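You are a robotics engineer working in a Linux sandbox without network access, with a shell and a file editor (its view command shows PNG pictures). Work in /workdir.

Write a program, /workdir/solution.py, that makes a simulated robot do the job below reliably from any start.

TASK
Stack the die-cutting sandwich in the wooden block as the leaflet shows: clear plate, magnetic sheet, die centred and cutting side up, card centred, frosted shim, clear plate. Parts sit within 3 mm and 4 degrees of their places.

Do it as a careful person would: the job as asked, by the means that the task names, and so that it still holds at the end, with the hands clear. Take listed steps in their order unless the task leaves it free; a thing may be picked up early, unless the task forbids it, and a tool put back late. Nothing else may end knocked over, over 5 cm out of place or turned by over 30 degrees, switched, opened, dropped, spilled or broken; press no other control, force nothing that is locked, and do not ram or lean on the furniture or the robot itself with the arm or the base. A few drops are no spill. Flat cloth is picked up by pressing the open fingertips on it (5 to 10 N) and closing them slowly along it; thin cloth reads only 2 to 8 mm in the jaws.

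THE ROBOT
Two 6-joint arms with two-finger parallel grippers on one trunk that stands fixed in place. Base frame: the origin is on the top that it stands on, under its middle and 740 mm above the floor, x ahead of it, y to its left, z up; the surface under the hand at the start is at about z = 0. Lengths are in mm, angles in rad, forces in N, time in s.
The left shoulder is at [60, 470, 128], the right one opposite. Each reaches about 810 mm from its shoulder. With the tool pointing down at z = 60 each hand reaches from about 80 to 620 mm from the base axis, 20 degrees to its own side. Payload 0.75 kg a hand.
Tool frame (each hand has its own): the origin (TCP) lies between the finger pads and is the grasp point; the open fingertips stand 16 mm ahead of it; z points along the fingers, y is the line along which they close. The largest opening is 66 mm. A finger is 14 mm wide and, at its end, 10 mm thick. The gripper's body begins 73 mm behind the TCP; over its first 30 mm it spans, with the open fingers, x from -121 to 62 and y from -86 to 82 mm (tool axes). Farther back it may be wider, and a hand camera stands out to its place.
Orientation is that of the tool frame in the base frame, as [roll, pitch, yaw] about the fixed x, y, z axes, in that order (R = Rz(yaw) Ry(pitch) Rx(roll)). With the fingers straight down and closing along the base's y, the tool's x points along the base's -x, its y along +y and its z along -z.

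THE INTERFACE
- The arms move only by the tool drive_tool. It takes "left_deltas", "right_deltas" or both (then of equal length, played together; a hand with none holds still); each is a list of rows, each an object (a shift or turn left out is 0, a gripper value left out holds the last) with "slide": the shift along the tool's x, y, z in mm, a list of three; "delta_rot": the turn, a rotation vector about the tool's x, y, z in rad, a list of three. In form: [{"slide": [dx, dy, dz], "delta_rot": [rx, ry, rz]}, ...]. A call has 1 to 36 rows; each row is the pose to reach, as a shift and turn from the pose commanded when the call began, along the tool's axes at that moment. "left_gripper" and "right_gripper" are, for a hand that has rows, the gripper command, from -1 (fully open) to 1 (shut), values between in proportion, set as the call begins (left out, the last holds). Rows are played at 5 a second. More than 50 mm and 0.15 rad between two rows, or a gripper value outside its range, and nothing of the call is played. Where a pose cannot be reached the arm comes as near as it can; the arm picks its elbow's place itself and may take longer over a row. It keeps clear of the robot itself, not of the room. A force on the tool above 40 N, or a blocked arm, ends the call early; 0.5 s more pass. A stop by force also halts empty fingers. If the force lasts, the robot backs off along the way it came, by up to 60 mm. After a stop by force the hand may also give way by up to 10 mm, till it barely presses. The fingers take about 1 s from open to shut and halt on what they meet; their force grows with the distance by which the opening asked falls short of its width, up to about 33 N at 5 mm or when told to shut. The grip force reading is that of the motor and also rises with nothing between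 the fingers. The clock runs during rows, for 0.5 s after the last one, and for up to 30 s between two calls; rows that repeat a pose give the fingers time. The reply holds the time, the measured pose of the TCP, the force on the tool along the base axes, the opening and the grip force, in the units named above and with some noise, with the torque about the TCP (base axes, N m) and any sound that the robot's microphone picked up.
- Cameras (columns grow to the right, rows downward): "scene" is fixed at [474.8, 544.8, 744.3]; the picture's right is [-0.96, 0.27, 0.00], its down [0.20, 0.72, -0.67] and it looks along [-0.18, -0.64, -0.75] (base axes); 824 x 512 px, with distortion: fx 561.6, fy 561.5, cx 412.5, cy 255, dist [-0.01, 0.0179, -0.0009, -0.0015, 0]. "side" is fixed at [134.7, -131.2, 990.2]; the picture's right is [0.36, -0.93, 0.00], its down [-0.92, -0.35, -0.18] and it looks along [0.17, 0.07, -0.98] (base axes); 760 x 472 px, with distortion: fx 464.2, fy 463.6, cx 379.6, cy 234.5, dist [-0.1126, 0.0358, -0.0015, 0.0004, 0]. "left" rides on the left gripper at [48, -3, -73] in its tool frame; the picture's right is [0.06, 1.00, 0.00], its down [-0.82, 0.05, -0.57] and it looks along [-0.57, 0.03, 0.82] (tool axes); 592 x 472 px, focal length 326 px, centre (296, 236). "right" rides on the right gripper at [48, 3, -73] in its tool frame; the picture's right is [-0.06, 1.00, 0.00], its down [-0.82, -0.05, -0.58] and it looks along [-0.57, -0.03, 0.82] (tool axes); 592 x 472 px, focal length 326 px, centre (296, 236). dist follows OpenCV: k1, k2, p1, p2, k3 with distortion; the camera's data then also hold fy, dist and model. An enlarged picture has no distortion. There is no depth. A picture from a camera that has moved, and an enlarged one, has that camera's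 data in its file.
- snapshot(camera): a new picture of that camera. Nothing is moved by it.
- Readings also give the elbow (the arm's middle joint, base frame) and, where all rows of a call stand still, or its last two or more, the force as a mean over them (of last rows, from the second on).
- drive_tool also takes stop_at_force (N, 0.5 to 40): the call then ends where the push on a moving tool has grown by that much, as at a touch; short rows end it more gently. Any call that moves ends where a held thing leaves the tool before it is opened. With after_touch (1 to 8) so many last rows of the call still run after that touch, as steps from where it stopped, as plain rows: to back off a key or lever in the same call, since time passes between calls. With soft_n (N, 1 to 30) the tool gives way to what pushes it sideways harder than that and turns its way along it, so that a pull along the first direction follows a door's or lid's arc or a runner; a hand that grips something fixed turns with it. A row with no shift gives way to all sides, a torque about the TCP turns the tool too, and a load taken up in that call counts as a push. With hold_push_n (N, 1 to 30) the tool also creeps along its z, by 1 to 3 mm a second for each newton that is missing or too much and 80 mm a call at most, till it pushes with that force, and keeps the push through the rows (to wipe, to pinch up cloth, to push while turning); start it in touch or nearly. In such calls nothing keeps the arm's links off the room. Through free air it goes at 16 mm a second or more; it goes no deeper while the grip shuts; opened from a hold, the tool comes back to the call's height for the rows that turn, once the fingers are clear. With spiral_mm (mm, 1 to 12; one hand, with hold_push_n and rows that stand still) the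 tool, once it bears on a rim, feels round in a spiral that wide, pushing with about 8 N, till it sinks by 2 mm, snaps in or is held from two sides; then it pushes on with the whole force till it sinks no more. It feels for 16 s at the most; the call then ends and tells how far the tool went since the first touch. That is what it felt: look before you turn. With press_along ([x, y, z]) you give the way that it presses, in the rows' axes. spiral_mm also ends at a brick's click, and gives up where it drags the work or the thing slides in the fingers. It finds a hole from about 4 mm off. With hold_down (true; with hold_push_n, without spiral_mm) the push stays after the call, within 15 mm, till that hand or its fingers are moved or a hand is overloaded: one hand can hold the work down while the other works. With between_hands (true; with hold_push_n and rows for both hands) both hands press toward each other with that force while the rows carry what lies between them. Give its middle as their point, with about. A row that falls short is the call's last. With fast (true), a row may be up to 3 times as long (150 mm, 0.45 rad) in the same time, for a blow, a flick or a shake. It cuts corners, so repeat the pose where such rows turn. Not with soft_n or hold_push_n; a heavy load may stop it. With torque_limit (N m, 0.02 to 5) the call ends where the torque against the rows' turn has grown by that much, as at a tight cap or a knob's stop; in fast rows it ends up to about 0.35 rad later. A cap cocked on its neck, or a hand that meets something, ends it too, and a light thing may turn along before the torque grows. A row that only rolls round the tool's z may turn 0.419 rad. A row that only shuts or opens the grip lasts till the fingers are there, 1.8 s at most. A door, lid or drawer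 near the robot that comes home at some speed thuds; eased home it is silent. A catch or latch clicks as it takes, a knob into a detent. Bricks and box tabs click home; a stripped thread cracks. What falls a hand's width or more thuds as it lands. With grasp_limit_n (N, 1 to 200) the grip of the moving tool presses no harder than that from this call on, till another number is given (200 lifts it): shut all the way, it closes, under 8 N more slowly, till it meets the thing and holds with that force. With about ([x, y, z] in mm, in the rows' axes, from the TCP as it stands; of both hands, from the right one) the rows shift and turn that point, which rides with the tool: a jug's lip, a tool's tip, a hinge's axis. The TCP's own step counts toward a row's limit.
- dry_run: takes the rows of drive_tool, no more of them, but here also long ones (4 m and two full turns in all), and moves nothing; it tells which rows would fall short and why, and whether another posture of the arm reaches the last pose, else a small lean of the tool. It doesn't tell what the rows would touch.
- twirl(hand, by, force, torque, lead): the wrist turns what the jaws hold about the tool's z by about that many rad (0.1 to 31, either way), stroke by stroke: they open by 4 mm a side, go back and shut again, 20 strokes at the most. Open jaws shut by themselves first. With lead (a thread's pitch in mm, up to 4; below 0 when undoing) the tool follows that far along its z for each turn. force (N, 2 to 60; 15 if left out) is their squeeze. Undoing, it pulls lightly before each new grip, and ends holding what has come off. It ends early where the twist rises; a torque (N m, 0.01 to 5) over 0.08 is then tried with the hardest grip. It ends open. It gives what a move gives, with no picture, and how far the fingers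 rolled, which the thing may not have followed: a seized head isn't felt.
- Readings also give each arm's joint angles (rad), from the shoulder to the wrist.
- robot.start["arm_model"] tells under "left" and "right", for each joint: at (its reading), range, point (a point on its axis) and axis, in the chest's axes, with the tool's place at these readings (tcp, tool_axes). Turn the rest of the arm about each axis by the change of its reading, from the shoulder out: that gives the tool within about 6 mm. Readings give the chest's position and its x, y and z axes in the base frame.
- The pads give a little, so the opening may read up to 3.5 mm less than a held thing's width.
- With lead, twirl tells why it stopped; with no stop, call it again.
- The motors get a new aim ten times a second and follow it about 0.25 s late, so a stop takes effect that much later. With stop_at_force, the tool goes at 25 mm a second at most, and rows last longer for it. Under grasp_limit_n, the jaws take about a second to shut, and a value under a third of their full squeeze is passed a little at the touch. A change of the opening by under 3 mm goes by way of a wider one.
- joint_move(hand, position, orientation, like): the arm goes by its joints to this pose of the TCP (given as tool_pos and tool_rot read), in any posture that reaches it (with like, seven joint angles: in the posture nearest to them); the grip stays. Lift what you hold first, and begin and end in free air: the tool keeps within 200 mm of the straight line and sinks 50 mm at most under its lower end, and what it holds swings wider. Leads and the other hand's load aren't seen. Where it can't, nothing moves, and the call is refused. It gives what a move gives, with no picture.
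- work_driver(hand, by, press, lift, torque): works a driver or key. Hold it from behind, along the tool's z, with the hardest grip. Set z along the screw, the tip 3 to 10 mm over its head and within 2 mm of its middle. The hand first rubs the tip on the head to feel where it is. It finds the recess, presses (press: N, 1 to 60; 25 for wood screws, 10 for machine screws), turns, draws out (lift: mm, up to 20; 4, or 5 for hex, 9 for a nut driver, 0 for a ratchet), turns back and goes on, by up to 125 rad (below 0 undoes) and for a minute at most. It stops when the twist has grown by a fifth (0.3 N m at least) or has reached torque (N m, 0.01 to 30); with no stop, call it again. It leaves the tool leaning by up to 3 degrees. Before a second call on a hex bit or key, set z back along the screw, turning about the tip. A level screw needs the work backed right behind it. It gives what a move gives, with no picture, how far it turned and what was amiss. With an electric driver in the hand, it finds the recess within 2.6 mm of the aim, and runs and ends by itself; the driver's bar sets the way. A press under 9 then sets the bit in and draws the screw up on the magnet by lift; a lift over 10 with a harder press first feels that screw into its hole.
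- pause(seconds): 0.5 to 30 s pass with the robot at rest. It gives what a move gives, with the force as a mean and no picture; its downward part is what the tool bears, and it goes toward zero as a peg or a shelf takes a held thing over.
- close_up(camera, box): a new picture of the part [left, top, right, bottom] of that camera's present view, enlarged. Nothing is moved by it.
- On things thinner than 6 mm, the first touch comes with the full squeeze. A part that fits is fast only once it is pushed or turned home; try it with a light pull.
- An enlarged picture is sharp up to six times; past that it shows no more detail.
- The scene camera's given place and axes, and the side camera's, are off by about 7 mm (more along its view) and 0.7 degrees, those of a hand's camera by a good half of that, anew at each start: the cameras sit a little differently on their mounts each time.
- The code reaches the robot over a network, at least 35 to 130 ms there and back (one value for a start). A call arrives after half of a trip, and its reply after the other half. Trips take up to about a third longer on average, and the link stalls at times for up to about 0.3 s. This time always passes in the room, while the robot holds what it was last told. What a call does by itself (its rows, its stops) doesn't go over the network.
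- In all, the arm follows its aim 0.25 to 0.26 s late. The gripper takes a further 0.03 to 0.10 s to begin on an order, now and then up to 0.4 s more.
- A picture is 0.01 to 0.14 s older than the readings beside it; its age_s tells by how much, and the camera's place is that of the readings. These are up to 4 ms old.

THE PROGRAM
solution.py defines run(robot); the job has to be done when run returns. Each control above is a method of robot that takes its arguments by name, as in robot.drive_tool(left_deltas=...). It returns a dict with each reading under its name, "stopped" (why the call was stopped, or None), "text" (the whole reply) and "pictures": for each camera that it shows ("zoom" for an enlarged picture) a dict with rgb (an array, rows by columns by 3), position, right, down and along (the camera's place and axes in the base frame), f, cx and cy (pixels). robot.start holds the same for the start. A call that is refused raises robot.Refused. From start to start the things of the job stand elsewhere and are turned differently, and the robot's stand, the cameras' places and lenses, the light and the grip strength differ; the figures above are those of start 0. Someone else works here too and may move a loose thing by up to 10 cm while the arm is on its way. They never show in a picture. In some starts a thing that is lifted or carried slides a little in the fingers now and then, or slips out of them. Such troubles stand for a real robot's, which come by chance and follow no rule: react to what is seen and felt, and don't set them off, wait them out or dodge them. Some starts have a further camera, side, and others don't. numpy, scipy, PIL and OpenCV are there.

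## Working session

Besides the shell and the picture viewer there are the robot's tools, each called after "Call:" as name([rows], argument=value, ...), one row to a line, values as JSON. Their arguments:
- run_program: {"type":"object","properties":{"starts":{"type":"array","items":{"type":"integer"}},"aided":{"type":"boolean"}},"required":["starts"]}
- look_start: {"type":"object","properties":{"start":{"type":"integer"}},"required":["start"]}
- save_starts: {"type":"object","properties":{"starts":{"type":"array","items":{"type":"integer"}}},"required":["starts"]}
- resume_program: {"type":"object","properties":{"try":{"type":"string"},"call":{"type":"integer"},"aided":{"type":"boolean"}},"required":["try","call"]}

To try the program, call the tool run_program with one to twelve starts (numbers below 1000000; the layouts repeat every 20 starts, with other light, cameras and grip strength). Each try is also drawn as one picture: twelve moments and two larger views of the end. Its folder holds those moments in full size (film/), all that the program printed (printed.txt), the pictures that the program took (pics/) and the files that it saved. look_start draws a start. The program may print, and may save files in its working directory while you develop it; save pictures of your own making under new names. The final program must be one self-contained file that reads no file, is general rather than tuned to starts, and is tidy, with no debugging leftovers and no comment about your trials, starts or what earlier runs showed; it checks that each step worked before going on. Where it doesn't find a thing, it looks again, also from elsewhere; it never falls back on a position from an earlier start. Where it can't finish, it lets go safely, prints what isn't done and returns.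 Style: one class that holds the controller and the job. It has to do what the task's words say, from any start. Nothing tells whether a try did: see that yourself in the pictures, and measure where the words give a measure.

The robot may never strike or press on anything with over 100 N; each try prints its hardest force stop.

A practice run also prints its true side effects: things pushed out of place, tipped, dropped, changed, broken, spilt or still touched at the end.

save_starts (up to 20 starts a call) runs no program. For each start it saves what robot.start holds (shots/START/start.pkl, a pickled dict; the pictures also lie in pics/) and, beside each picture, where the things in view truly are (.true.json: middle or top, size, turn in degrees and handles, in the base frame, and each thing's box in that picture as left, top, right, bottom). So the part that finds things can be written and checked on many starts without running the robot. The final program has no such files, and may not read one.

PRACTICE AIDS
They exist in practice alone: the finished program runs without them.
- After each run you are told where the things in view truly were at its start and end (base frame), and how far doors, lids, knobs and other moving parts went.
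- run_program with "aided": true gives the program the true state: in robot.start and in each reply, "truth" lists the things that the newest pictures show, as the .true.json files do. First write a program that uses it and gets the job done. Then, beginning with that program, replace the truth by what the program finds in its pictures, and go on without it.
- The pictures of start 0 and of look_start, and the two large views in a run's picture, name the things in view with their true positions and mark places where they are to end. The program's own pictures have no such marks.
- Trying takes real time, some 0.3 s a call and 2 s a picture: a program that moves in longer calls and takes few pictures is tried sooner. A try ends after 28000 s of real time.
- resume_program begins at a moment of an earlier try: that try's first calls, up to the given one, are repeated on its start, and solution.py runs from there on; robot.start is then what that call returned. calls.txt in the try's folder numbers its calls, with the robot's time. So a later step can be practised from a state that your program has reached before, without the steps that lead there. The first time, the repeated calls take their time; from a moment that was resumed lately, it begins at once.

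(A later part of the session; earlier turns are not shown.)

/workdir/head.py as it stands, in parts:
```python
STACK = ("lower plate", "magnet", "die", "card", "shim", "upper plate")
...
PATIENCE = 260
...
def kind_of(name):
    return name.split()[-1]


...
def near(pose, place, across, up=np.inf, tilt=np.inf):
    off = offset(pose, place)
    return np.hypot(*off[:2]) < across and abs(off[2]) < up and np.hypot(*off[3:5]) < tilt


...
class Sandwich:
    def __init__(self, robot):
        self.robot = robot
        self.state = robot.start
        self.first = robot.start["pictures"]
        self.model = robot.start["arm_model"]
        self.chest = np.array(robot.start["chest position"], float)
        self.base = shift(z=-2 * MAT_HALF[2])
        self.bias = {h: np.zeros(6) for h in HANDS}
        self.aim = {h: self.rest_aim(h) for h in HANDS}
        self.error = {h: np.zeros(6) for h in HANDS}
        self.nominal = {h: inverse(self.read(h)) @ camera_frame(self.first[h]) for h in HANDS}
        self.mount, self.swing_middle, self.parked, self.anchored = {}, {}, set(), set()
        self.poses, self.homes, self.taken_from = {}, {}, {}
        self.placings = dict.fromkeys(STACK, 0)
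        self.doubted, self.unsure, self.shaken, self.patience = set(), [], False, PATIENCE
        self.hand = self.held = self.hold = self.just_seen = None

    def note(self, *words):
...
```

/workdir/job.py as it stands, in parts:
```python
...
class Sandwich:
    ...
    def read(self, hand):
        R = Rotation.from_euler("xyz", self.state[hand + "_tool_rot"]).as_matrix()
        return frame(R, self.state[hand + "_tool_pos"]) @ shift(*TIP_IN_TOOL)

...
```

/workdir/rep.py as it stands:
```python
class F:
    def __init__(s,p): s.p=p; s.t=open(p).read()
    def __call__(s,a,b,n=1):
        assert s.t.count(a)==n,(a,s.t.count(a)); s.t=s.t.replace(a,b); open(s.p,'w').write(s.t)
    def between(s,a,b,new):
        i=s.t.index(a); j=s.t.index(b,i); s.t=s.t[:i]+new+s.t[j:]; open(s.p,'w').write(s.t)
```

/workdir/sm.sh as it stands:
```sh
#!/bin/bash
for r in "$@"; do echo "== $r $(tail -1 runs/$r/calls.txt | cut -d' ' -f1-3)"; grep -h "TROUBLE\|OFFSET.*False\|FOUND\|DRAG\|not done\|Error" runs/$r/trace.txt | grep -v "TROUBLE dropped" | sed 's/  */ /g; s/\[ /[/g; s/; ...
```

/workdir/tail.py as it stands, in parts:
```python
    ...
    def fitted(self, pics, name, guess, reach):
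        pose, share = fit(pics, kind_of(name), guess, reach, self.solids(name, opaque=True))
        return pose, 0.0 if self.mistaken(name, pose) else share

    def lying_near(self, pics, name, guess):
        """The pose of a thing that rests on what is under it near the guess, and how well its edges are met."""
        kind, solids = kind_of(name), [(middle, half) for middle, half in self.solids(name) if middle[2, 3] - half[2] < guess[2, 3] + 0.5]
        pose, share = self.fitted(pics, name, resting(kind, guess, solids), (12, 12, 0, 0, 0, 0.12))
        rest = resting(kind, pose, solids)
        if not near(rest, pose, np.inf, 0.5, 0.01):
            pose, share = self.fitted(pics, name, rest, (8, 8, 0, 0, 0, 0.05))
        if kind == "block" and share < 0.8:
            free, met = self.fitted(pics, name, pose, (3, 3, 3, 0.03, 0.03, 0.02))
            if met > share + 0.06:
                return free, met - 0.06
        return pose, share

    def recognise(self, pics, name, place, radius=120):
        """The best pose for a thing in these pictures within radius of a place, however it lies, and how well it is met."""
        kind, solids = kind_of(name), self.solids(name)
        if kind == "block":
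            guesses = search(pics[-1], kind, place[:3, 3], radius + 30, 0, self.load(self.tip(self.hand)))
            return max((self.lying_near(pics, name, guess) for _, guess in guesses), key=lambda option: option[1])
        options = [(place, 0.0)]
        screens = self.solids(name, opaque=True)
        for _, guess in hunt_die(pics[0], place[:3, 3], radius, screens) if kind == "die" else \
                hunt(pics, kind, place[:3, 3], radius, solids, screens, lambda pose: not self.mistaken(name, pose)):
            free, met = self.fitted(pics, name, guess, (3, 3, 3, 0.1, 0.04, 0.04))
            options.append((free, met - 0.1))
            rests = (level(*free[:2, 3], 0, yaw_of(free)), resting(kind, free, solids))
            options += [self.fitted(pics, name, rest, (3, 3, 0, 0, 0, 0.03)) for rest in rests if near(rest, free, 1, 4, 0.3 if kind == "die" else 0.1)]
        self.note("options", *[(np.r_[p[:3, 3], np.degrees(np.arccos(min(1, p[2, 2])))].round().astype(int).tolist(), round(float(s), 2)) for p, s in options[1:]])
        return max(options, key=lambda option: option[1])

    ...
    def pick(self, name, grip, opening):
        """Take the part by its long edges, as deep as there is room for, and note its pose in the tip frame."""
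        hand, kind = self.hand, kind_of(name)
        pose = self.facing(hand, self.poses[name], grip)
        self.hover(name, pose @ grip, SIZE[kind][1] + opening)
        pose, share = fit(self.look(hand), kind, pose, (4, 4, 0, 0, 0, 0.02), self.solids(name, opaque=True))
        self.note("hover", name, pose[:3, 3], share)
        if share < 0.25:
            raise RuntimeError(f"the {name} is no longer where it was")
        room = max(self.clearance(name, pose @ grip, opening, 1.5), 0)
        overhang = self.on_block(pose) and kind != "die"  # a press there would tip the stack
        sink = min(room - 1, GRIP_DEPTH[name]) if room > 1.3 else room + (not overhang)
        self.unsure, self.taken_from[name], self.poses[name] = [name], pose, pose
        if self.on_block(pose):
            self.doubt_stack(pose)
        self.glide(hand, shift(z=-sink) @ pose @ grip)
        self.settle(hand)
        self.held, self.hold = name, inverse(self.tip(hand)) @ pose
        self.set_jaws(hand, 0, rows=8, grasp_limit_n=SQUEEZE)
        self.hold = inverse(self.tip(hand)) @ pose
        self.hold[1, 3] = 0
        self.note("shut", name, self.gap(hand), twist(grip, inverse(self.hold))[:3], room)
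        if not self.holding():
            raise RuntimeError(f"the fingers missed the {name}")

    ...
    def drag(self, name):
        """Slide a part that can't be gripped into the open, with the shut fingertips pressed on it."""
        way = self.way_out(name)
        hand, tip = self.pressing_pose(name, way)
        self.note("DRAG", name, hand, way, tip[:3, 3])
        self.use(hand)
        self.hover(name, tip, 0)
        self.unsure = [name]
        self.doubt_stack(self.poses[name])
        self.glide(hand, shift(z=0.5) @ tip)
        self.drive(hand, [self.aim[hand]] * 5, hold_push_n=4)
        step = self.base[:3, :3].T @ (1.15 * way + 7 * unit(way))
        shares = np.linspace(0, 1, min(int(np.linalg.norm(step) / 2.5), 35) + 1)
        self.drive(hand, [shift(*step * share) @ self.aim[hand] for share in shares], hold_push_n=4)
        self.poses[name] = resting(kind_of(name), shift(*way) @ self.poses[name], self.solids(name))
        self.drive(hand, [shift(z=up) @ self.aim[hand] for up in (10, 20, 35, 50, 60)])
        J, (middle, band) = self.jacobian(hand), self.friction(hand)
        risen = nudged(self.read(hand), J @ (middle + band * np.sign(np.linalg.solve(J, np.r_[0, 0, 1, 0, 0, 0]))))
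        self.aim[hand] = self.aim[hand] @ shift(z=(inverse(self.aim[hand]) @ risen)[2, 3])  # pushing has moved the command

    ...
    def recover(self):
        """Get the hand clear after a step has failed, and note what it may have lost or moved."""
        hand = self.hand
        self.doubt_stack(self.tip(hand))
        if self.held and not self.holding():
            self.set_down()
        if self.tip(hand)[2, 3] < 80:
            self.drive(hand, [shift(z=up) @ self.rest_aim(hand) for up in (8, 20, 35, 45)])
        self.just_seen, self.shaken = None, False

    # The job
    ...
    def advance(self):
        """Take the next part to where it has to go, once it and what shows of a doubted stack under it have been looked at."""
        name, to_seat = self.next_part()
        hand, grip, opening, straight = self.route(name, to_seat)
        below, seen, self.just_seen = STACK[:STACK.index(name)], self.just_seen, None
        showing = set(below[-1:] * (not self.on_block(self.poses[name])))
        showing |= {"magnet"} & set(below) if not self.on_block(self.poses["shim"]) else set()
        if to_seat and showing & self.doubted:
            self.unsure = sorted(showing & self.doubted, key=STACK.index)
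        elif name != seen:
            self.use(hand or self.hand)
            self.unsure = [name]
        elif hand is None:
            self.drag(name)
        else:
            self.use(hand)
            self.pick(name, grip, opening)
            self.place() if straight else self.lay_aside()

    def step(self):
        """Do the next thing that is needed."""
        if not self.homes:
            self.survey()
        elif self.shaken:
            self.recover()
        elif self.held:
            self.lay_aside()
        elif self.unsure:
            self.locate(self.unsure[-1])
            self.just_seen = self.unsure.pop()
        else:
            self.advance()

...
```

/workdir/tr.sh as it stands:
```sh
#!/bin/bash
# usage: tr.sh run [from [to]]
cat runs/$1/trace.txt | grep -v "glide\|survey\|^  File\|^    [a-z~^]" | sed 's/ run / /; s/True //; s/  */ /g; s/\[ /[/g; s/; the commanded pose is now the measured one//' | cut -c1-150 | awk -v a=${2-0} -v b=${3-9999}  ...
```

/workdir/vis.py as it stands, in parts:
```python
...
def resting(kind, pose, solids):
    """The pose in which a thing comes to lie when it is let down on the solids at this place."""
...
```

```bash
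cd /workdir; N=30 ./sm.sh 046_start302 046_start305 046_start310 046_start313 046_start318
```

```text
== 046_start302 593 2400.7 s
drop lower plate 0.3372980419799735
99 FOUND lower plate #6-7 [-64, -150, 27] 89 19 TRUE ([-65, -149, 27], 88, 19)
drop magnet 0.4160908103031101
265 FOUND magnet #21-23 [16, -129, 22] 90 50 TRUE ([15, -128, 22], 89, 50)
319 FOUND magnet #25-27 [16, -129, 22] 90 50 TRUE ([15, -128, 22], 89, 50)
319 DRAG magnet right [-19.02 -56.9 0. ] [30.17 -128.85 5.85]
528 FOUND magnet #29-38 [-14, -172, 9] 74 18 TRUE ([-16, -172, 9], 73, 18)
586 FOUND magnet #40-41 [-15, -172, 9] 74 17 TRUE ([-16, -172, 9], 73, 18)
STOP 7 (right hand): the held thing left the tool
659 FOUND magnet #44-45 [-4, -176, 0] 74 0 TRUE ([-6, -176, 1], 73, 0)
703 FOUND magnet #47-48 [-4, -176, 0] 74 0 TRUE ([-6, -176, 1], 73, 0)
STOP 3 (right hand): the held thing left the tool
drop die 0.8060893496972339
843 OFFSET die [-18. 23.78 -0. 0. 0. 1.58] False
843 FOUND die #62-63 [-20, 4, 31] 82 0 TRUE ([-20, 3, 31], 81, 0)
870 OFFSET die [-17.73 23.93 -0. 0. 0. 1.62] False
870 FOUND die #65-66 [-20, 4, 31] 82 0 TRUE ([-20, 3, 31], 81, 0)
drop card 0.7526221688779775
1034 FOUND card #82-83 [-4, -17, 17] 81 42 TRUE ([-4, -17, 17], 80, 41)
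1086 FOUND magnet #85-87 [-47, -9, 29] 81 0 TRUE ([-47, -8, 30], 80, 0)
1210 FOUND card #88-94 [-4, -17, 18] 80 42 TRUE ([-4, -17, 17], 80, 41)
1210 DRAG card left [23.66 -4.03 0. ] [13.29 -4.29 5.15]
1259 FOUND card #96-97 [-3, -17, 17] 81 41 TRUE ([-4, -17, 17], 80, 40)
1633 FOUND magnet #99-120 [-48, -9, 30] 81 1 TRUE ([-48, -8, 30], 80, 0)
1739 FOUND card #121-126 [-4, -17, 17] 81 41 TRUE ([-4, -17, 17], 80, 40)
1739 DRAG card right [21.87 -9.88 0. ] [11.43 -19.35 4.12]
1803 FOUND card #128-130 [-4, -17, 17] 80 41 TRUE ([-4, -17, 17], 80, 40)
2222 FOUND magnet #132-156 [-48, -9, 30] 81 0 TRUE ([-48, -8, 30], 80, 0)
2374 FOUND card #157-164 [-4, -17, 18] 81 41 TRUE ([-4, -17, 17], 80, 40)
2374 DRAG card right [21.83 -9.97 0. ] [11.32 -19.89 5. ]
== 046_start305 703 1681.0 s
77 FOUND lower plate #3-4 [-75, -251, 9] 90 0 TRUE ([-74, -210, 10], -90, 0)
drop lower plate 0.7905551460221236
138 FOUND lower plate #7-8 [-28, -99, 32] 32 22 TRUE ([-28, -100, 32], 32, 23)
drop magnet 0.38173005390904535
365 FOUND magnet #30-31 [10, -155, 22] 57 16 TRUE ([10, -155, 22], 57, 16)
403 FOUND magnet #33-34 [10, -155, 22] 57 16 TRUE ([10, -155, 22], 57, 16)
drop die 0.8178346977766277
546 OFFSET die [-30.43 -24.97 -0. 0. 0. 18.43] False
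546 FOUND die #48-49 [-40, -25, 31] 25 0 TRUE ([-41, -26, 31], 25, 0)
568 OFFSET die [-29.85 -24.63 -0. 0. 0. 18.53] False
568 FOUND die #51-52 [-40, -26, 31] 25 0 TRUE ([-41, -26, 31], 25, 0)
drop card 0.9943036024704327
720 OFFSET card [3.74 5.08 -0. 0. 0. 0.15] False
742 OFFSET card [3.79 5.03 -0. 0. 0. 0.09] False
STOP 2 (left hand): the held thing left the tool
770 OFFSET card [3.94 10.04 -0. 0. 0. 0.52] False
785 OFFSET card [3.93 9.65 -0. 0. 0. 0.35] False
839 OFFSET die [-0.58 8.09 -0. 0. 0. -1.64] False
845 OFFSET die [-0.59 8.07 -0. 0. 0. -1.7 ] False
980 FOUND card #97-98 [-67, -47, 32] 7 0 TRUE ([-68, -47, 33], 7, 0)
drop shim 0.5354616008495914
1039 FOUND shim #102-103 [-14, 75, 7] -37 5 TRUE ([-15, 75, 6], -37, 5)
1075 FOUND card #104-105 [-67, -47, 32] 7 0 TRUE ([-68, -47, 33], 7, 0)
1127 FOUND magnet #106-108 [-67, -47, 30] 7 0 TRUE ([-67, -47, 30], 7, 0)
1164 FOUND shim #109-110 [-14, 75, 7] -37 5 TRUE ([-15, 75, 6], -37, 5)
drop upper plate 0.7657577241983249
1320 FOUND upper plate #124-125 [-68, 18, 25] -13 17 TRUE ([-69, 18, 25], -13, 18)
1369 FOUND shim #126-127 [-67, -49, 34] 7 0 TRUE ([-68, -49, 34], 7, 0)
1412 FOUND upper plate #128-129 [-68, 18, 25] -13 17 TRUE ([-69, 18, 25], -13, 18)
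STOP 10 (left hand): the held thing left the tool
== 046_start310 664 2406.1 s
drop lower plate 0.4471414702521005
100 FOUND lower plate #6-7 [-60, -123, 27] 87 19 TRUE ([-60, -123, 27], 86, 19)
STOP 1 (right hand): the held thing left the tool
drop die 0.8976918498157588
339 FOUND die #34-35 [-52, 31, 11] 82 29 TRUE ([-53, 31, 11], 82, 29)
370 OFFSET magnet [-0.89 -20.35 10.55 -20.3 -0.28 -1.5 ] False
370 FOUND magnet #36-37 [-127, 25, 40] 84 20 TRUE ([-127, 25, 40], 84, 19)
TROUBLE the fingers missed the magnet
441 OFFSET magnet [0.63 -13.71 8.88 -18.58 0.01 -0.07] False
441 FOUND magnet #40-41 [-121, 24, 38] 85 19 TRUE ([-121, 24, 38], 85, 17)
STOP 7 (right hand): the held thing left the tool
507 FOUND die #45-46 [-52, 32, 11] 81 28 TRUE ([-53, 32, 11], 82, 28)
drop card 0.8532732358764934
758 FOUND card #71-72 [-63, 13, 17] 85 43 TRUE ([-64, 13, 18], 85, 41)
1007 FOUND magnet #74-89 [-107, 20, 29] 85 1 TRUE ([-107, 20, 30], 85, 0)
1042 FOUND card #90-91 [-63, 13, 17] 85 43 TRUE ([-64, 13, 18], 85, 41)
1042 DRAG card left [47.83 -4.07 0. ] [-48.2 11.8 4.3]
1094 FOUND card #93-94 [-63, 13, 18] 85 42 TRUE ([-64, 13, 17], 85, 40)
1297 FOUND magnet #96-108 [-108, 20, 29] 85 1 TRUE ([-108, 20, 30], 85, 0)
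1334 FOUND card #109-110 [-63, 13, 17] 85 42 TRUE ([-64, 13, 17], 85, 40)
1334 DRAG card left [47.83 -4.08 0. ] [-47.98 11.99 4.27]
1383 FOUND card #112-113 [-63, 13, 18] 85 41 TRUE ([-63, 13, 17], 85, 39)
1450 FOUND magnet #115-118 [-108, 20, 29] 85 2 TRUE ([-108, 20, 30], 85, 0)
1489 FOUND card #119-120 [-62, 13, 17] 85 41 TRUE ([-63, 13, 17], 85, 39)
1489 DRAG card left [47.83 -4.09 0. ] [-47.29 11.97 4.17]
1542 FOUND card #122-123 [-63, 15, 18] 85 41 TRUE ([-63, 14, 17], 85, 39)
1600 FOUND magnet #125-127 [-108, 20, 30] 85 0 TRUE ([-108, 20, 30], 85, 0)
1628 FOUND card #128-129 [-62, 14, 17] 85 41 TRUE ([-63, 14, 17], 85, 39)
1628 DRAG card left [47.83 -4.08 0. ] [-47.22 13.11 4.2 ]
1678 FOUND card #131-132 [-62, 16, 17] 85 39 TRUE ([-63, 16, 16], 85, 37)
== 046_start313 966 2416.7 s
drop lower plate 0.8411545722230108
105 OFFSET lower plate [-29.89 31.7 11.82 -0.49 9.14 -7.39] False
105 FOUND lower plate #6-7 [-72, -25, 39] -48 9 TRUE ([-72, -25, 40], -48, 9)
drop magnet 0.41793421021185384
264 FOUND magnet #24-25 [0, -120, 26] -69 18 TRUE ([0, -120, 26], -69, 18)
311 FOUND magnet #27-28 [0, -120, 26] -69 18 TRUE ([0, -120, 26], -69, 18)
drop die 0.9183030851630772
461 OFFSET die [-8.58 -16.86 -0. 0. 0. 16.32] False
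461 FOUND die #42-43 [-57, 25, 31] -24 0 TRUE ([-58, 25, 31], -24, 0)
478 OFFSET die [-8.38 -17.33 -0. 0. 0. 15.78] False
478 FOUND die #45-46 [-57, 25, 31] -24 0 TRUE ([-58, 25, 31], -24, 0)
drop card 0.9663892764212939
615 OFFSET card [2.33 6.57 -0. 0. 0. -1.08] False
638 OFFSET card [2.04 6.6 -0. 0. 0. -0.93] False
692 OFFSET die [18.73 -31.03 0.42 -0.21 5.1 -26.16] False
692 FOUND die #69-70 [-80, -18, 31] -67 5 TRUE ([-81, -19, 31], -6, 3)
724 OFFSET magnet [-7.24 1.32 -0.1 -0.03 0.12 66.7 ] False
724 FOUND magnet #71-72 [-79, 23, 29] 26 0 TRUE ([-80, 24, 30], 27, 0)
756 OFFSET die [18.61 -30.66 -0.39 0.25 2.1 -26.64] False
756 FOUND die #73-74 [-80, -18, 31] -67 2 TRUE ([-81, -19, 31], -6, 3)
835 OFFSET magnet [-7.69 0.17 -0. 0. 0. 66.83] False
835 FOUND magnet #79-80 [-80, 23, 29] 27 0 TRUE ([-81, 23, 30], 27, 0)
STOP 3 (right hand): the held thing left the tool
893 OFFSET magnet [-4.33 -0.38 -0. 0. 0. 65.4 ] False
893 FOUND magnet #83-84 [-78, 20, 29] 25 0 TRUE ([-79, 20, 30], 25, 0)
STOP 3 (right hand): the held thing left the tool
1062 OFFSET die [-3.09 -1.23 -0. 0. 0. 0.62] False
1147 OFFSET die [-6.81 -14.3 14.69 1.51 -0.57 2.68] False
1147 FOUND die #108-112 [-61, 24, 46] -38 2 TRUE ([-62, 25, 45], 22, 0)
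1173 OFFSET magnet [-6.82 -17.06 13.88 0.2 -0.15 2.4 ] False
== 046_start318 679 2403.2 s
drop lower plate 0.5799669789409099
99 FOUND lower plate #6-7 [-57, -121, 31] 90 22 TRUE ([-58, -122, 31], -90, 23)
drop magnet 0.4320156719114636
416 FOUND magnet #35-39 [16, -119, 9] 82 18 TRUE ([16, -119, 9], 82, 18)
528 FOUND magnet #41-45 [16, -119, 9] 82 18 TRUE ([16, -119, 9], 82, 18)
STOP 5 (right hand): the held thing left the tool
666 FOUND magnet #48-53 [17, -119, 8] 79 16 TRUE ([17, -120, 8], 79, 16)
786 FOUND magnet #55-60 [17, -119, 8] 79 15 TRUE ([17, -120, 8], 79, 16)
STOP 6 (right hand): the held thing left the tool
859 FOUND magnet #63-64 [17, -119, 0] 78 0 TRUE ([17, -119, 1], 78, 0)
907 FOUND magnet #66-67 [17, -119, 0] 78 0 TRUE ([17, -119, 1], 78, 0)
STOP 3 (right hand): the held thing left the tool
1029 FOUND magnet #77-78 [-48, -1, 29] 88 0 TRUE ([-48, -1, 30], 88, 0)
drop die 0.9419878305647494
1089 OFFSET die [-24.44 5.53 -0. 0. 0. 24.1 ] False
1089 FOUND die #82-83 [-42, 24, 31] -68 0 TRUE ([-42, 24, 31], -68, 0)
1106 OFFSET die [-24.54 4.92 -0. 0. 0. 24.57] False
1106 FOUND die #85-86 [-42, 24, 31] -68 0 TRUE ([-42, 24, 31], -68, 0)
drop card 0.7886400050218975
1264 FOUND card #102-103 [-4, -7, 17] 88 43 TRUE ([-5, -7, 17], 88, 41)
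1304 FOUND magnet #105-106 [-48, -1, 30] 88 0 TRUE ([-48, -1, 30], 88, 0)
1392 FOUND card #107-111 [-4, -7, 18] 88 43 TRUE ([-5, -7, 17], 88, 41)
1392 DRAG card left [23.98 -0.9 0. ] [10.41 -7.36 5.04]
1446 FOUND card #113-114 [-4, -6, 17] 88 42 TRUE ([-5, -6, 17], 88, 41)
1667 FOUND magnet #116-128 [-48, -1, 30] 88 0 TRUE ([-49, -1, 30], 88, 0)
1703 FOUND card #129-130 [-4, -6, 17] 88 42 TRUE ([-5, -6, 17], 88, 41)
1703 DRAG card left [23.98 -0.89 0. ] [10.63 -6.41 4.09]
1758 FOUND card #132-133 [-5, -5, 17] 88 42 TRUE ([-5, -5, 17], 88, 41)
2010 FOUND magnet #135-148 [-49, -1, 29] 88 0 TRUE ([-49, -1, 30], 88, 0)
2042 FOUND card #149-150 [-5, -5, 17] 88 42 TRUE ([-5, -5, 17], 88, 41)
```

```bash
cd /workdir; for r in runs/0{28,29,30,31,32,33,34,36,45,46}_*; do [ -f $r/trace.txt ] || continue; awk -v r=$(basename $r) '/ shut /{gsub(/[][]/," "); s=$0; n++} /injected/{inj=1} /left the tool|slipped out/&&/TROUBLE/{ split(s,a," "); gsub(/  */," ",s); t=$0; sub(/.*stopped in/,"",t); sub(/\(.*/,"",t); print r, s, "|", t, "|", last} /^[0-9]/{last=$2} END{print r, "picks", n, (inj?"inj":"")}' $r/trace.txt; done > tmp/slips.txt; grep -v picks tmp/slips.txt | awk '{d=$(NF-6); if (d<-4) print}' | cut -c1-120; grep picks tmp/slips.txt | awk '{split($1,a,"start"); l=a[2]%20; n[l]+=$3} END{for(l=0;l<20;l++) printf "%d:%d ", l, n[l]; print ""}'
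```

```text
033_start8 98 shut magnet 55.0 -0.08 -0. -8.45 8.0 |  row 9  | rise
046_start305 1448 shut upper plate 55.1 -2.78 -0.06 -4.92 5.69 |  row 10  | shut
046_start310 238 shut magnet 55.0 0.43 -0.08 -6.83 8.0 |  row 1  | rise
0:28 1:13 2:21 3:18 4:22 5:28 6:0 7:8 8:14 9:6 10:26 11:7 12:35 13:55 14:7 15:10 16:10 17:75 18:13 19:13 
```

```bash
cd /workdir; ./tr.sh 046_start318 1264 1450 | grep -v "align\|held\|jaws\|rise\|settle" | cut -c1-150 | tail -48
```

```text
1264 look #103 c474 seek view [7.87 -2.14 -1.08] [0.37 -0.46 -0.49] tip [-22.41 -45.85 107.79] gap 66.0
1264 options ([-4, -7, 17, 43], 0.9) ([-5, -7, 17, 43], 0.89) ([-16, 5, 23, 36], 0.0) ([-15, -19, 25, 41], -0.05) ([-18, -18, 29, 36], 0.07)
1264 seek card 2 [-4.47 -6.86 16.87] [33.71 32.51 83.36] 0.9
1264 FOUND card #102-103 [-4, -7, 17] 88 43 TRUE ([-5, -7, 17], 88, 41)
1280 look #104 c476 locate view [9.99 -1.54 -1.23] [0.59 -0.36 -0.66] tip [-46.07 59.4 97.55] gap 66.0
1280 recognise die [-47.85 0.45 30. ] [0. 0. 88.05] 0.95
1280 OFFSET die [-1.09 -0.22 -0. 0. 0. 0.24] True
1282 look #105 c478 locate view [9.78 -1.25 -1.05] [0.64 -0.34 -0.67] tip [-46.49 60.39 97.54] gap 66.0
1282 recognise magnet [-46.67 1.26 37.12] [2.18 -6.14 86.64] 0.17
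1282 options ([-46, -1, 37, 6], 0.07) ([-54, 4, 46, 10], 0.17) ([-49, 58, 39, 30], 0.28) ([-54, 15, 45, 1], 0.35)
1282 seek magnet 1 [-54.18 14.63 45.17] [1.23 -0.94 87.91] 0.35
1304 look #106 c480 seek view [9.65 -0.6 -0.89] [0.47 -0.45 -0.69] tip [-111.96 37.87 101. ] gap 66.0
1304 options ([-48, -1, 29, 0], 0.87) ([-48, 2, 33, 2], 0.32) ([-54, 14, 44, 9], 0.1) ([-54, 3, 44, 7], 0.16) ([-52, -11, 36, 12], 0.31)
1304 seek magnet 2 [-47.72 -0.97 29.24] [0.18 0.5 87.79] 0.87
1304 OFFSET magnet [0.24 -0.07 0.24 -0.43 -0.21 -0.13] True
1304 FOUND magnet #105-106 [-48, -1, 30] 88 0 TRUE ([-48, -1, 30], 88, 0)
1318 look #107 c482 locate view [8.96 -1.9 -1.03] [0.66 -0.41 -0.66] tip [-10.19 -2.14 107.42] gap 66.0
1318 recognise card [-9.61 -6.82 16.52] [20.27 19.54 87.16] 0.0
1318 options ([-5, -7, 17, 43], 0.85) ([-9, -5, 27, 35], -0.01) ([-16, 6, 26, 36], 0.04) ([-16, 6, 27, 36], 0.09) ([-42, -102, 30, 51], 0.9)
1318 seek card 1 [-42.04 -101.94 30.01] [42.03 36.29 -81.06] 0.9
1342 look #108 c486 seek view [3.16 -2.11 -1.03] [0.61 2.09 0.96] tip [-40.56 -107.94 109.27] gap 65.8
1342 options ([-50, -60, 40, 28], -0.1) ([-50, -60, 41, 24], 0.0) ([-51, -96, 29, 62], -0.1) ([-49, -88, 46, 51], 0.35) ([-51, -81, 43, 33], 0.0)
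1342 seek card 2 [-48.94 -88.08 46.16] [45.45 -27.01 54.07] 0.35
1356 look #109 c488 seek view [3.24 -1.9 -1.11] [0.61 2.16 1.19] tip [-66.26 -51.72 110.13] gap 65.8
1356 options ([-53, -54, 37, 10], 0.18) ([-53, -55, 39, 10], 0.23) ([-7, -42, 19, 43], -0.1) ([-53, -39, 37, 6], 0.39) ([-51, -92, 36, 82], 0.23)
1376 look #110 c491 seek view [7.85 -3.1 -1.58] [0.67 -0.36 -0.45] tip [81.78 -30.72 108.26] gap 66.0
1376 options ([-5, -7, 17, 41], 0.81) ([-13, 5, 26, 43], 0.04) ([-6, -17, 17, 41], -0.1) ([-15, -22, 28, 39], 0.04)
1376 seek card 1 [-5.26 -6.91 16.93] [33.1 31.21 83.44] 0.81
1392 look #111 c493 seek view [9.04 -2. -0.99] [0.71 -0.35 -0.6 ] tip [-4.26 -1.11 100.58] gap 66.0
1392 options ([-5, -7, 18, 43], 0.85) ([-14, 6, 24, 40], -0.08) ([-15, 6, 26, 35], 0.09) ([12, 4, 20, 23], -0.1) ([-15, -18, 26, 42], -0.1)
1392 seek card 2 [-4.7 -6.73 17.8 ] [34.28 32.66 83.08] 0.85
1392 FOUND card #107-111 [-4, -7, 18] 88 43 TRUE ([-5, -7, 17], 88, 41)
1392 DRAG card left [23.98 -0.9 0. ] [10.41 -7.36 5.04]
1409 look #112 c495 drag hover [8.54 -2.13 -1.2 ] [0.52 -0.3 -0.69] tip [5.71 -6.84 62.25] gap 12.6
 >> 504 drive_tool sheet (0.0 -1.0) z [38.0, 39.0] yaw 0 tilt 0
 >> 504 drive_tool die (-2.0 -1.1) z [39.0, 41.0] yaw 0 tilt 0
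1428 look #113 c508 locate view [8.85 -2.26 -1.19] [0.72 -0.34 -0.59] tip [17.74 -0.19 91.22] gap 66.0
1428 recognise card [23.05 -6.58 0. ] [0. 0. -89.93] 0.0
1428 options ([-5, -6, 16, 42], 0.76) ([-8, -6, 23, 28], -0.01) ([-15, 6, 23, 39], -0.1) ([-16, -18, 24, 39], -0.05) ([-17, -17, 26, 34], 0.09)
1428 seek card 1 [-4.94 -5.9 15.84] [32.73 32.9 83.4 ] 0.76
1446 look #114 c510 seek view [8.73 -1.38 -0.98] [0.41 -0.34 -0.59] tip [-46.8 -22.02 96.31] gap 66.0
1446 options ([-5, -6, 17, 42], 0.81) ([-14, 7, 25, 41], -0.1) ([-14, -5, 25, 27], 0.01) ([-15, -17, 26, 41], -0.03)
1446 seek card 2 [-4.66 -5.8 16.75] [33.35 32.15 83.5 ] 0.81
1446 FOUND card #113-114 [-4, -6, 17] 88 42 TRUE ([-5, -6, 17], 88, 41)
```

```bash
cd /workdir; cat > t41.py <<'P'
import glob,re,os
tot={}
for f in sorted(glob.glob('runs/0[2-9]*/trace.txt')):
    run=f.split('/')[1]; L=open(f).read().split('\n'); s=None
    for l in L:
        w=re.sub(r'[\[\]]',' ',l).split()
        if len(w)>3 and w[1]=='shut':
            try: s=dict(t=float(w[0]),name=' '.join(w[2:-5]),d=float(w[-2]),room=float(w[-1]),seq=[]); tot[run]=tot.get(run,0)+1
            except: s=None
        elif s and w and w[0].isdigit() and len(w)>1:
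            if w[1] in('rise','held','align','settle','gate','jaws'): s['seq'].append(w[1][0])
        elif s and 'injected' in l: s=None
        elif s and 'TROUBLE' in l and ('left the tool' in l or 'slipped' in l):
            if s['d']<-2.5: print(run,s['name'],s['d'],''.join(s['seq']),re.findall(r'row \d+|slipped',l))
            s=None
print(sum(tot.values()),len(tot))
P
python t41.py; grep -l "left the tool" runs/0[0-2]*/*.txt | cut -d/ -f2 | sort -u | tr '\n' ' '
```

```text
033_start8 magnet -8.45 r ['row 9']
046_start305 upper plate -4.92  ['row 10']
046_start310 magnet -6.83 r ['row 1']
046_start310 magnet -2.78 r ['row 12']
407 43
020_start1 020_start7 021_start13 021_start7 022_start13 023_start0 023_start13 023_start7 027_start10 027_start2 028_start13 028_start7 029_start2 029_start3 
```

```bash
cd /workdir; ./tr.sh 046_start313 636 692 | grep -v "align\|options" | cut -c1-130 | head -40; echo; ./tr.sh 046_start305 740 842 | grep -v "align\|options\|look" | cut -c1-130 | head -50
```

```text
638 look #64 c322 locate view [3.91 -2.68 -1.31] [-1.69 1.89 4.44] tip [-28.39 -32.17 103.46] gap 65.6
638 recognise card [-68.34 20.69 32. ] [0. 0. -40.86] 1.0
638 OFFSET card [2.04 6.6 -0. 0. 0. -0.93] False
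638 plan card 8.2 left [-0. 0. 0.] [0. 0.] 180.0 12 0.0
638 plan card 12.12 right [-22.8 0. 1.27] [15. 0.] 180.0 12 1.0
644 look #65 c324 pick hover [4.29 -2.12 -1. ] [-0.64 0.99 4.52] tip [-54.01 5.16 67.36] gap 65.6
652 look #66 c328 advance pick [4.44 -2.45 -1.02] [-0.55 0.89 4.34] tip [-50.12 4.94 45.95] gap 65.6
652 hover card [-68.51 20.9 32. ] 1.0
658 settle [-51.69 5.05 30.85]
 >> 335 drive_tool block (261.0, 63.0, 31.0, 134.0, 0)
 >> 335 drive_tool sheet (0.0 -0.0) z [38.0, 46.0] yaw 1 tilt 4
 >> 335 drive_tool die (2.1 0.7) z [41.0, 46.0] yaw 1 tilt 4
 >> 335 drive_tool panel (-1.3 -7.1) z [46.0, 51.0] yaw 0 tilt 3
 >> 335 drive_tool plate (0.0 -0.0) z [35.0, 41.0] yaw 0 tilt 3
661 jaws [-51.48 6.06 32.65]
661 shut card 51.5 [0.21 -0.04 -0.62] 2.0
 >> 336 drive_tool block (262.0, 63.0, 31.0, 134.0, 0)
 >> 336 drive_tool plate (-0.7 0.7) z [35.0, 38.0] yaw 0 tilt 0
663 rise [-51.09 7.19 61.44] 51.5
 >> 337 drive_tool sheet (7.8 -2.0) z [38.0, 39.0] yaw 67 tilt 0
 >> 337 drive_tool plate (0.0 -0.0) z [35.0, 38.0] yaw 0 tilt 0
666 look #67 c338 lay_aside carry_over [2.68 -2.13 -1.39] [-0.76 1.24 4.18] tip [68.84 -68.07 58.15] gap 51.5
666 slid? [1.9 0.24 9.14 0.42 -9.3 0.79] 0.87 0.0
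666 held [1.9 0.24 9.14 0.42 -9.3 0.79] 0.87 51.5
675 settle [73.95 -69.72 6.69]
677 jaws [74.58 -70.53 6.49]
679 jaws [74.01 -70.45 5.19]
680 rise [74.66 -69.53 25.49] 59.2
682 look #68 c350 locate view [2.62 -2.45 -0.84] [-0.85 2.44 4.42] tip [64.9 -69.37 78.7 ] gap 65.9
682 recognise card [74.86 -46.54 8. ] [0. 0. 89.67] 1.0
682 plan card 3.86 left [-7.6 0. 1.27] [15. 0.] 180.0 12 6.5
686 look #69 c352 locate view [3.84 -2.77 -1.09] [-1.59 2.01 4.42] tip [-28.14 -31.32 91.55] gap 65.9
686 recognise die [-78.6 22.99 30. ] [0. 0. -47.77] 0.12
686 seek die 1 [-78.44 -19.08 33.78] [2.77 1.35 -6.74] 1.0
692 look #70 c354 seek view [3.74 -3.23 -1.22] [-1.59 2.09 4.42] tip [-74.61 -18.19 97.52] gap 65.9
692 seek die 2 [-80.39 -18.19 30.42] [3.75 3.4 -6.51] 0.99
692 OFFSET die [18.73 -31.03 0.42 -0.21 5.1 -26.16] False
692 FOUND die #69-70 [-80, -18, 31] -67 5 TRUE ([-81, -19, 31], -6, 3)

742 recognise card [-63.92 -48.38 32. ] [0. 0. 7.05] 0.77
742 OFFSET card [3.79 5.03 -0. 0. 0. 0.09] False
742 plan card 7.82 left [-0. 0. 0.] [0. 0.] 180.0 12 0.0
742 plan card 8.52 left [-3.8 0. 0. ] [0. 0.] 180.0 12 0.0
756 hover card [-63.95 -48.37 32. ] 0.95
761 settle [-68.16 -47.63 32.23]
 >> 367 drive_tool block (201.0, 24.0, 31.0, -174.0, 0)
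 >> 367 drive_tool sheet (-0.0 0.0) z [38.0, 39.0] yaw 0 tilt 0
 >> 367 drive_tool die (0.7 -3.1) z [39.0, 41.0] yaw -1 tilt 0
 >> 367 drive_tool panel (-4.2 -1.6) z [43.0, 48.0] yaw 1 tilt 4
 >> 367 drive_tool plate (-0.1 -1.0) z [35.0, 38.0] yaw 0 tilt 0
764 jaws [-68.89 -48.8 32.64]
764 shut card 50.9 [-1.15 -0.02 0.64] 0.0
766 rise [-67.96 -50.05 62.54] 50.9
 !! 369 drive_tool stopped in row 2 (left hand): the held thing left the tool []
 >> 369 drive_tool panel (-4.0 -9.6) z [41.0, 42.0] yaw 1 tilt 0
TROUBLE the left arm was stopped: stopped in row 2 (left hand): the held thing left the tool
770 recognise card [-64.85 -39.67 32. ] [0. 0. 7.6] 0.95
770 OFFSET card [3.94 10.04 -0. 0. 0. 0.52] False
770 plan card 7.82 left [-0. 0. 0.] [0. 0.] 180.0 12 0.0
770 plan card 8.52 left [-3.8 0. 0. ] [0. 0.] 180.0 12 0.0
777 recognise magnet [-68.09 -49.52 29. ] [0. 0. 7.23] 0.86
777 OFFSET magnet [-0.49 0.67 -0. 0. 0. 0.15] True
777 plan card 7.82 left [-0. 0. 0.] [0. 0.] 180.0 12 0.0
777 plan card 8.52 left [-3.8 0. 0. ] [0. 0.] 180.0 12 0.0
785 recognise card [-64.8 -40.07 32. ] [0. 0. 7.41] 0.95
785 OFFSET card [3.93 9.65 -0. 0. 0. 0.35] False
785 plan card 7.82 left [-0. 0. 0.] [0. 0.] 180.0 12 0.0
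785 plan card 8.52 left [-3.8 0. 0. ] [0. 0.] 180.0 12 0.0
800 hover card [-64.91 -40.02 32. ] 0.95
806 settle [-69.24 -39.73 31.16]
 >> 387 drive_tool block (201.0, 26.0, 31.0, -174.0, 0)
 >> 387 drive_tool sheet (1.0 -0.1) z [38.0, 39.0] yaw 0 tilt 0
 >> 387 drive_tool die (1.2 -8.2) z [39.0, 41.0] yaw -1 tilt 0
 >> 387 drive_tool panel (-3.9 -8.6) z [41.0, 53.0] yaw 0 tilt 10
 >> 387 drive_tool plate (-0.0 0.0) z [35.0, 38.0] yaw 1 tilt 0
809 jaws [-69.66 -39.61 31.26]
809 shut card 50.0 [-0.86 -0.01 -0.74] 0
811 rise [-69.04 -39.48 62.66] 50.0
816 slid? [0.22 -0.69 4.4 -3.3 -0.39 0.27] 0.4 0.0
816 held [0.22 -0.69 4.4 -3.3 -0.39 0.27] 0.4 50.0
826 settle [73.79 -39.1 10.35]
828 jaws [74.26 -38.25 10.16]
830 jaws [74.36 -38.45 10.06]
831 rise [75.41 -38.86 30.65] 58.9
833 recognise card [73.56 -42.04 8. ] [0. 0. -89.4] 1.0
833 plan card 1.74 left [-3.8 0. 0. ] [0. 0.] 180.0 12 4.0
839 recognise die [-69.4 -40.01 30. ] [0. 0. 5.38] 1.13
839 OFFSET die [-0.58 8.09 -0. 0. 0. -1.64] False
841 recognise magnet [-68.24 -48.38 29. ] [0. 0. 7.27] 0.88
```

```bash
cd /workdir; python - <<'P'
from rep import F
r=F('tail.py')
r.between('    def lying_near(','    def recognise(','''    def lying_near(self, pics, name, guess):
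        """The pose of a thing near the guess, if possible one in which it rests on what is under it, and how well its edges are met."""
        kind, solids = kind_of(name), [(middle, half) for middle, half in self.solids(name) if middle[2, 3] - half[2] < guess[2, 3] + 0.5]
        pose, share = self.fitted(pics, name, guess, (12, 12, 0, 0, 0, 0.12))
        rest = resting(kind, pose, solids)
        if not near(rest, pose, np.inf, 0.5, 0.01):
            rest, met = self.fitted(pics, name, rest, (8, 8, 0, 0, 0, 0.05))
            if met > share - 0.1:
                pose, share = rest, met
        if kind == "block" and share < 0.8:
            free, met = self.fitted(pics, name, pose, (3, 3, 3, 0.03, 0.03, 0.02))
            if met > share + 0.06:
                return free, met - 0.06
        return pose, share

''')
r('''        below, seen, self.just_seen = STACK[:STACK.index(name)], self.just_seen, None
''','''        below = STACK[:STACK.index(name)]
''')
r('''        elif name != seen:
''','''        elif name not in self.just_seen:
''')
r('''            self.just_seen = self.unsure.pop()
''','''            self.just_seen.add(self.unsure.pop())
''')
r('''        self.just_seen, self.shaken = None, False
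''','''        self.just_seen, self.shaken = set(), False
''')
r('''        self.unsure, self.taken_from[name], self.poses[name] = [name], pose, pose
''','''        self.unsure, self.just_seen, self.taken_from[name], self.poses[name] = [name], set(), pose, pose
''')
r('''        self.unsure = [name]
        self.doubt_stack''','''        self.unsure, self.just_seen = [name], set()
        self.doubt_stack''')
r=F('head.py')
r('''        self.doubted, self.unsure, self.shaken, self.patience = set(), [], False, PATIENCE
        self.hand = self.held = self.hold = self.just_seen = None
''','''        self.doubted, self.just_seen, self.unsure = set(), set(), []
        self.shaken, self.patience = False, PATIENCE
        self.hand = self.held = self.hold = None
''')
P
grep -n "DRAG\|look #9[12] " runs/046_start310/trace.txt | head -3 | cut -c1-150; grep -n "look #7[0-3] " runs/046_start310/trace.txt | cut -c1-60; ./tr.sh 046_start310 1600 2406 | grep -a "FOUND\|DRAG\|TROUBLE" | cut -c1-120; ./tr.sh 046_start313 1040 2420 | grep -a "FOUND\|DRAG\|TROUBLE\|OFFSET" | cut -c1-120
```

```text
550:1042 look #91 c402 seek view True [-5.8  -2.32  0.88] [-1.05  2.1  -0.84] tip [-84.33 -22.44 109.67] gap 65.9
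554:1042 DRAG card left [47.83 -4.07  0.  ] [-48.2  11.8   4.3]
555:1056 look #92 c404 drag hover True [-5.1  -2.37  1.23] [-1.    2.03 -0.4 ] tip [-50.49  11.77  56.86] gap 0.0
470:715 look #70 c346 advance pick True [-3.26 -3.    0.93] 
486:736 look #71 c360 locate view True [-4.98 -2.94  0.78] [
490:758 look #72 c362 seek view True [-4.81 -3.12  1.11] [-0
494:772 look #73 c364 locate view True [-5.94 -2.7   0.54] [
1600 FOUND magnet #125-127 [-108, 20, 30] 85 0 TRUE ([-108, 20, 30], 85, 0)
1628 FOUND card #128-129 [-62, 14, 17] 85 41 TRUE ([-63, 14, 17], 85, 39)
1628 DRAG card left [47.83 -4.08 0. ] [-47.22 13.11 4.2 ]
1678 FOUND card #131-132 [-62, 16, 17] 85 39 TRUE ([-63, 16, 16], 85, 37)
1724 FOUND die #133-139 [5, -154, 1] 81 0 TRUE ([5, -154, 1], -39, 180)
1864 FOUND magnet #140-148 [35, -212, 5] 39 4 TRUE ([34, -212, 6], 39, 176)
2234 FOUND lower plate #149-167 [-108, 20, 28] 85 1 TRUE ([-108, 20, 28], 85, 0)
2278 FOUND magnet #168-169 [35, -212, 5] 39 4 TRUE ([34, -212, 6], 39, 176)
TROUBLE the right arm was stopped: stopped in row 12 (right hand): the held thing left the tool
2406 FOUND magnet #178-179 [-107, 21, 29] 85 0 TRUE ([-107, 21, 30], 85, 179)
1062 OFFSET die [-3.09 -1.23 -0. 0. 0. 0.62] False
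1147 OFFSET die [-6.81 -14.3 14.69 1.51 -0.57 2.68] False
1147 FOUND die #108-112 [-61, 24, 46] -38 2 TRUE ([-62, 25, 45], 22, 0)
1173 OFFSET magnet [-6.82 -17.06 13.88 0.2 -0.15 2.4 ] False
1173 FOUND magnet #113-114 [-59, 26, 43] -38 0 TRUE ([-60, 26, 44], -38, 0)
1196 OFFSET die [-6.99 -14.02 13.89 0.2 -0.15 2.98] False
1196 FOUND die #115-117 [-61, 24, 45] -38 0 TRUE ([-62, 25, 45], 22, 0)
1278 OFFSET magnet [-12.07 -17.42 14. 0. 0. 2.56] False
1278 FOUND magnet #122-123 [-55, 23, 43] -38 0 TRUE ([-56, 23, 44], -38, 0)
1329 OFFSET lower plate [0.52 0.08 -0. 0. 0. -0.13] True
1380 OFFSET magnet [-0.18 0.34 -0. 0. 0. -0.17] True
1452 OFFSET die [-3.33 -2.25 -0. 0. 0. 0.75] False
TROUBLE the left arm was stopped: stopped in row 1 (left hand): the force on the tool passed its limit at 40 N (the read
1475 OFFSET die [-1.47 2.35 -0. 0. 0. 9.7 ] False
1480 OFFSET magnet [0.72 0.63 -0. 0. 0. 0.04] True
1483 OFFSET die [-1.49 2.36 -0. 0. 0. 9.74] False
1533 OFFSET die [0.43 -0.71 -0. 0. 0. 0.02] True
1536 OFFSET magnet [0.64 0.42 -0. 0. 0. 0.02] True
1590 OFFSET card [-1.67 -0.05 -0. 0. 0. -0. ] True
TROUBLE injected drop shim 0.8558178208894602
TROUBLE dropped
1644 FOUND shim #164-165 [-25, 75, 0] -37 0 TRUE ([-25, 76, 1], -36, 0)
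1673 OFFSET card [-1.69 -0.07 -0. 0. 0. 0.08] True
1716 OFFSET magnet [-0.7 0.25 -0.08 -0.73 -0.1 0.04] True
1716 FOUND magnet #167-169 [-77, 18, 29] -40 1 TRUE ([-77, 18, 30], -40, 0)
1765 FOUND shim #170-171 [-25, 76, 0] -37 0 TRUE ([-25, 76, 1], -36, 0)
1765 DRAG shim left [22.86 48.92 0. ] [-24.68 75.54 1. ]
1829 FOUND shim #173-174 [-7, 100, 0] -28 0 TRUE ([-7, 100, 1], -28, 0)
1846 OFFSET card [-1.66 -0.03 -0. 0. 0. 0.07] True
1886 OFFSET magnet [-0.67 0.27 -0.08 -0.76 -0.04 0.03] True
1886 FOUND magnet #176-178 [-77, 18, 29] -40 1 TRUE ([-77, 18, 30], -40, 0)
1924 FOUND shim #179-180 [-7, 100, 0] -28 0 TRUE ([-7, 100, 1], -28, 0)
1998 FOUND shim #184-185 [55, 212, 9] -89 1 TRUE ([54, 213, 9], -89, 1)
2069 OFFSET shim [0.08 0.22 -0. 0. 0. -0.17] True
2138 FOUND upper plate #195-198 [1, 316, 0] -7 12 TRUE ([0, 316, 0], -7, 12)
TROUBLE the upper plate is caught where it lies
2194 FOUND upper plate #199-200 [1, 316, 0] -7 12 TRUE ([0, 316, 0], -7, 12)
TROUBLE the upper plate is caught where it lies
2246 FOUND upper plate #201-202 [1, 316, 0] -7 12 TRUE ([0, 316, 0], -7, 12)
TROUBLE the upper plate is caught where it lies
2300 FOUND upper plate #203-204 [1, 316, 0] -7 13 TRUE ([0, 316, 0], -7, 12)
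TROUBLE the upper plate is caught where it lies
2360 FOUND upper plate #205-206 [1, 316, 0] -7 12 TRUE ([0, 316, 0], -7, 12)
TROUBLE the upper plate is caught where it lies
```

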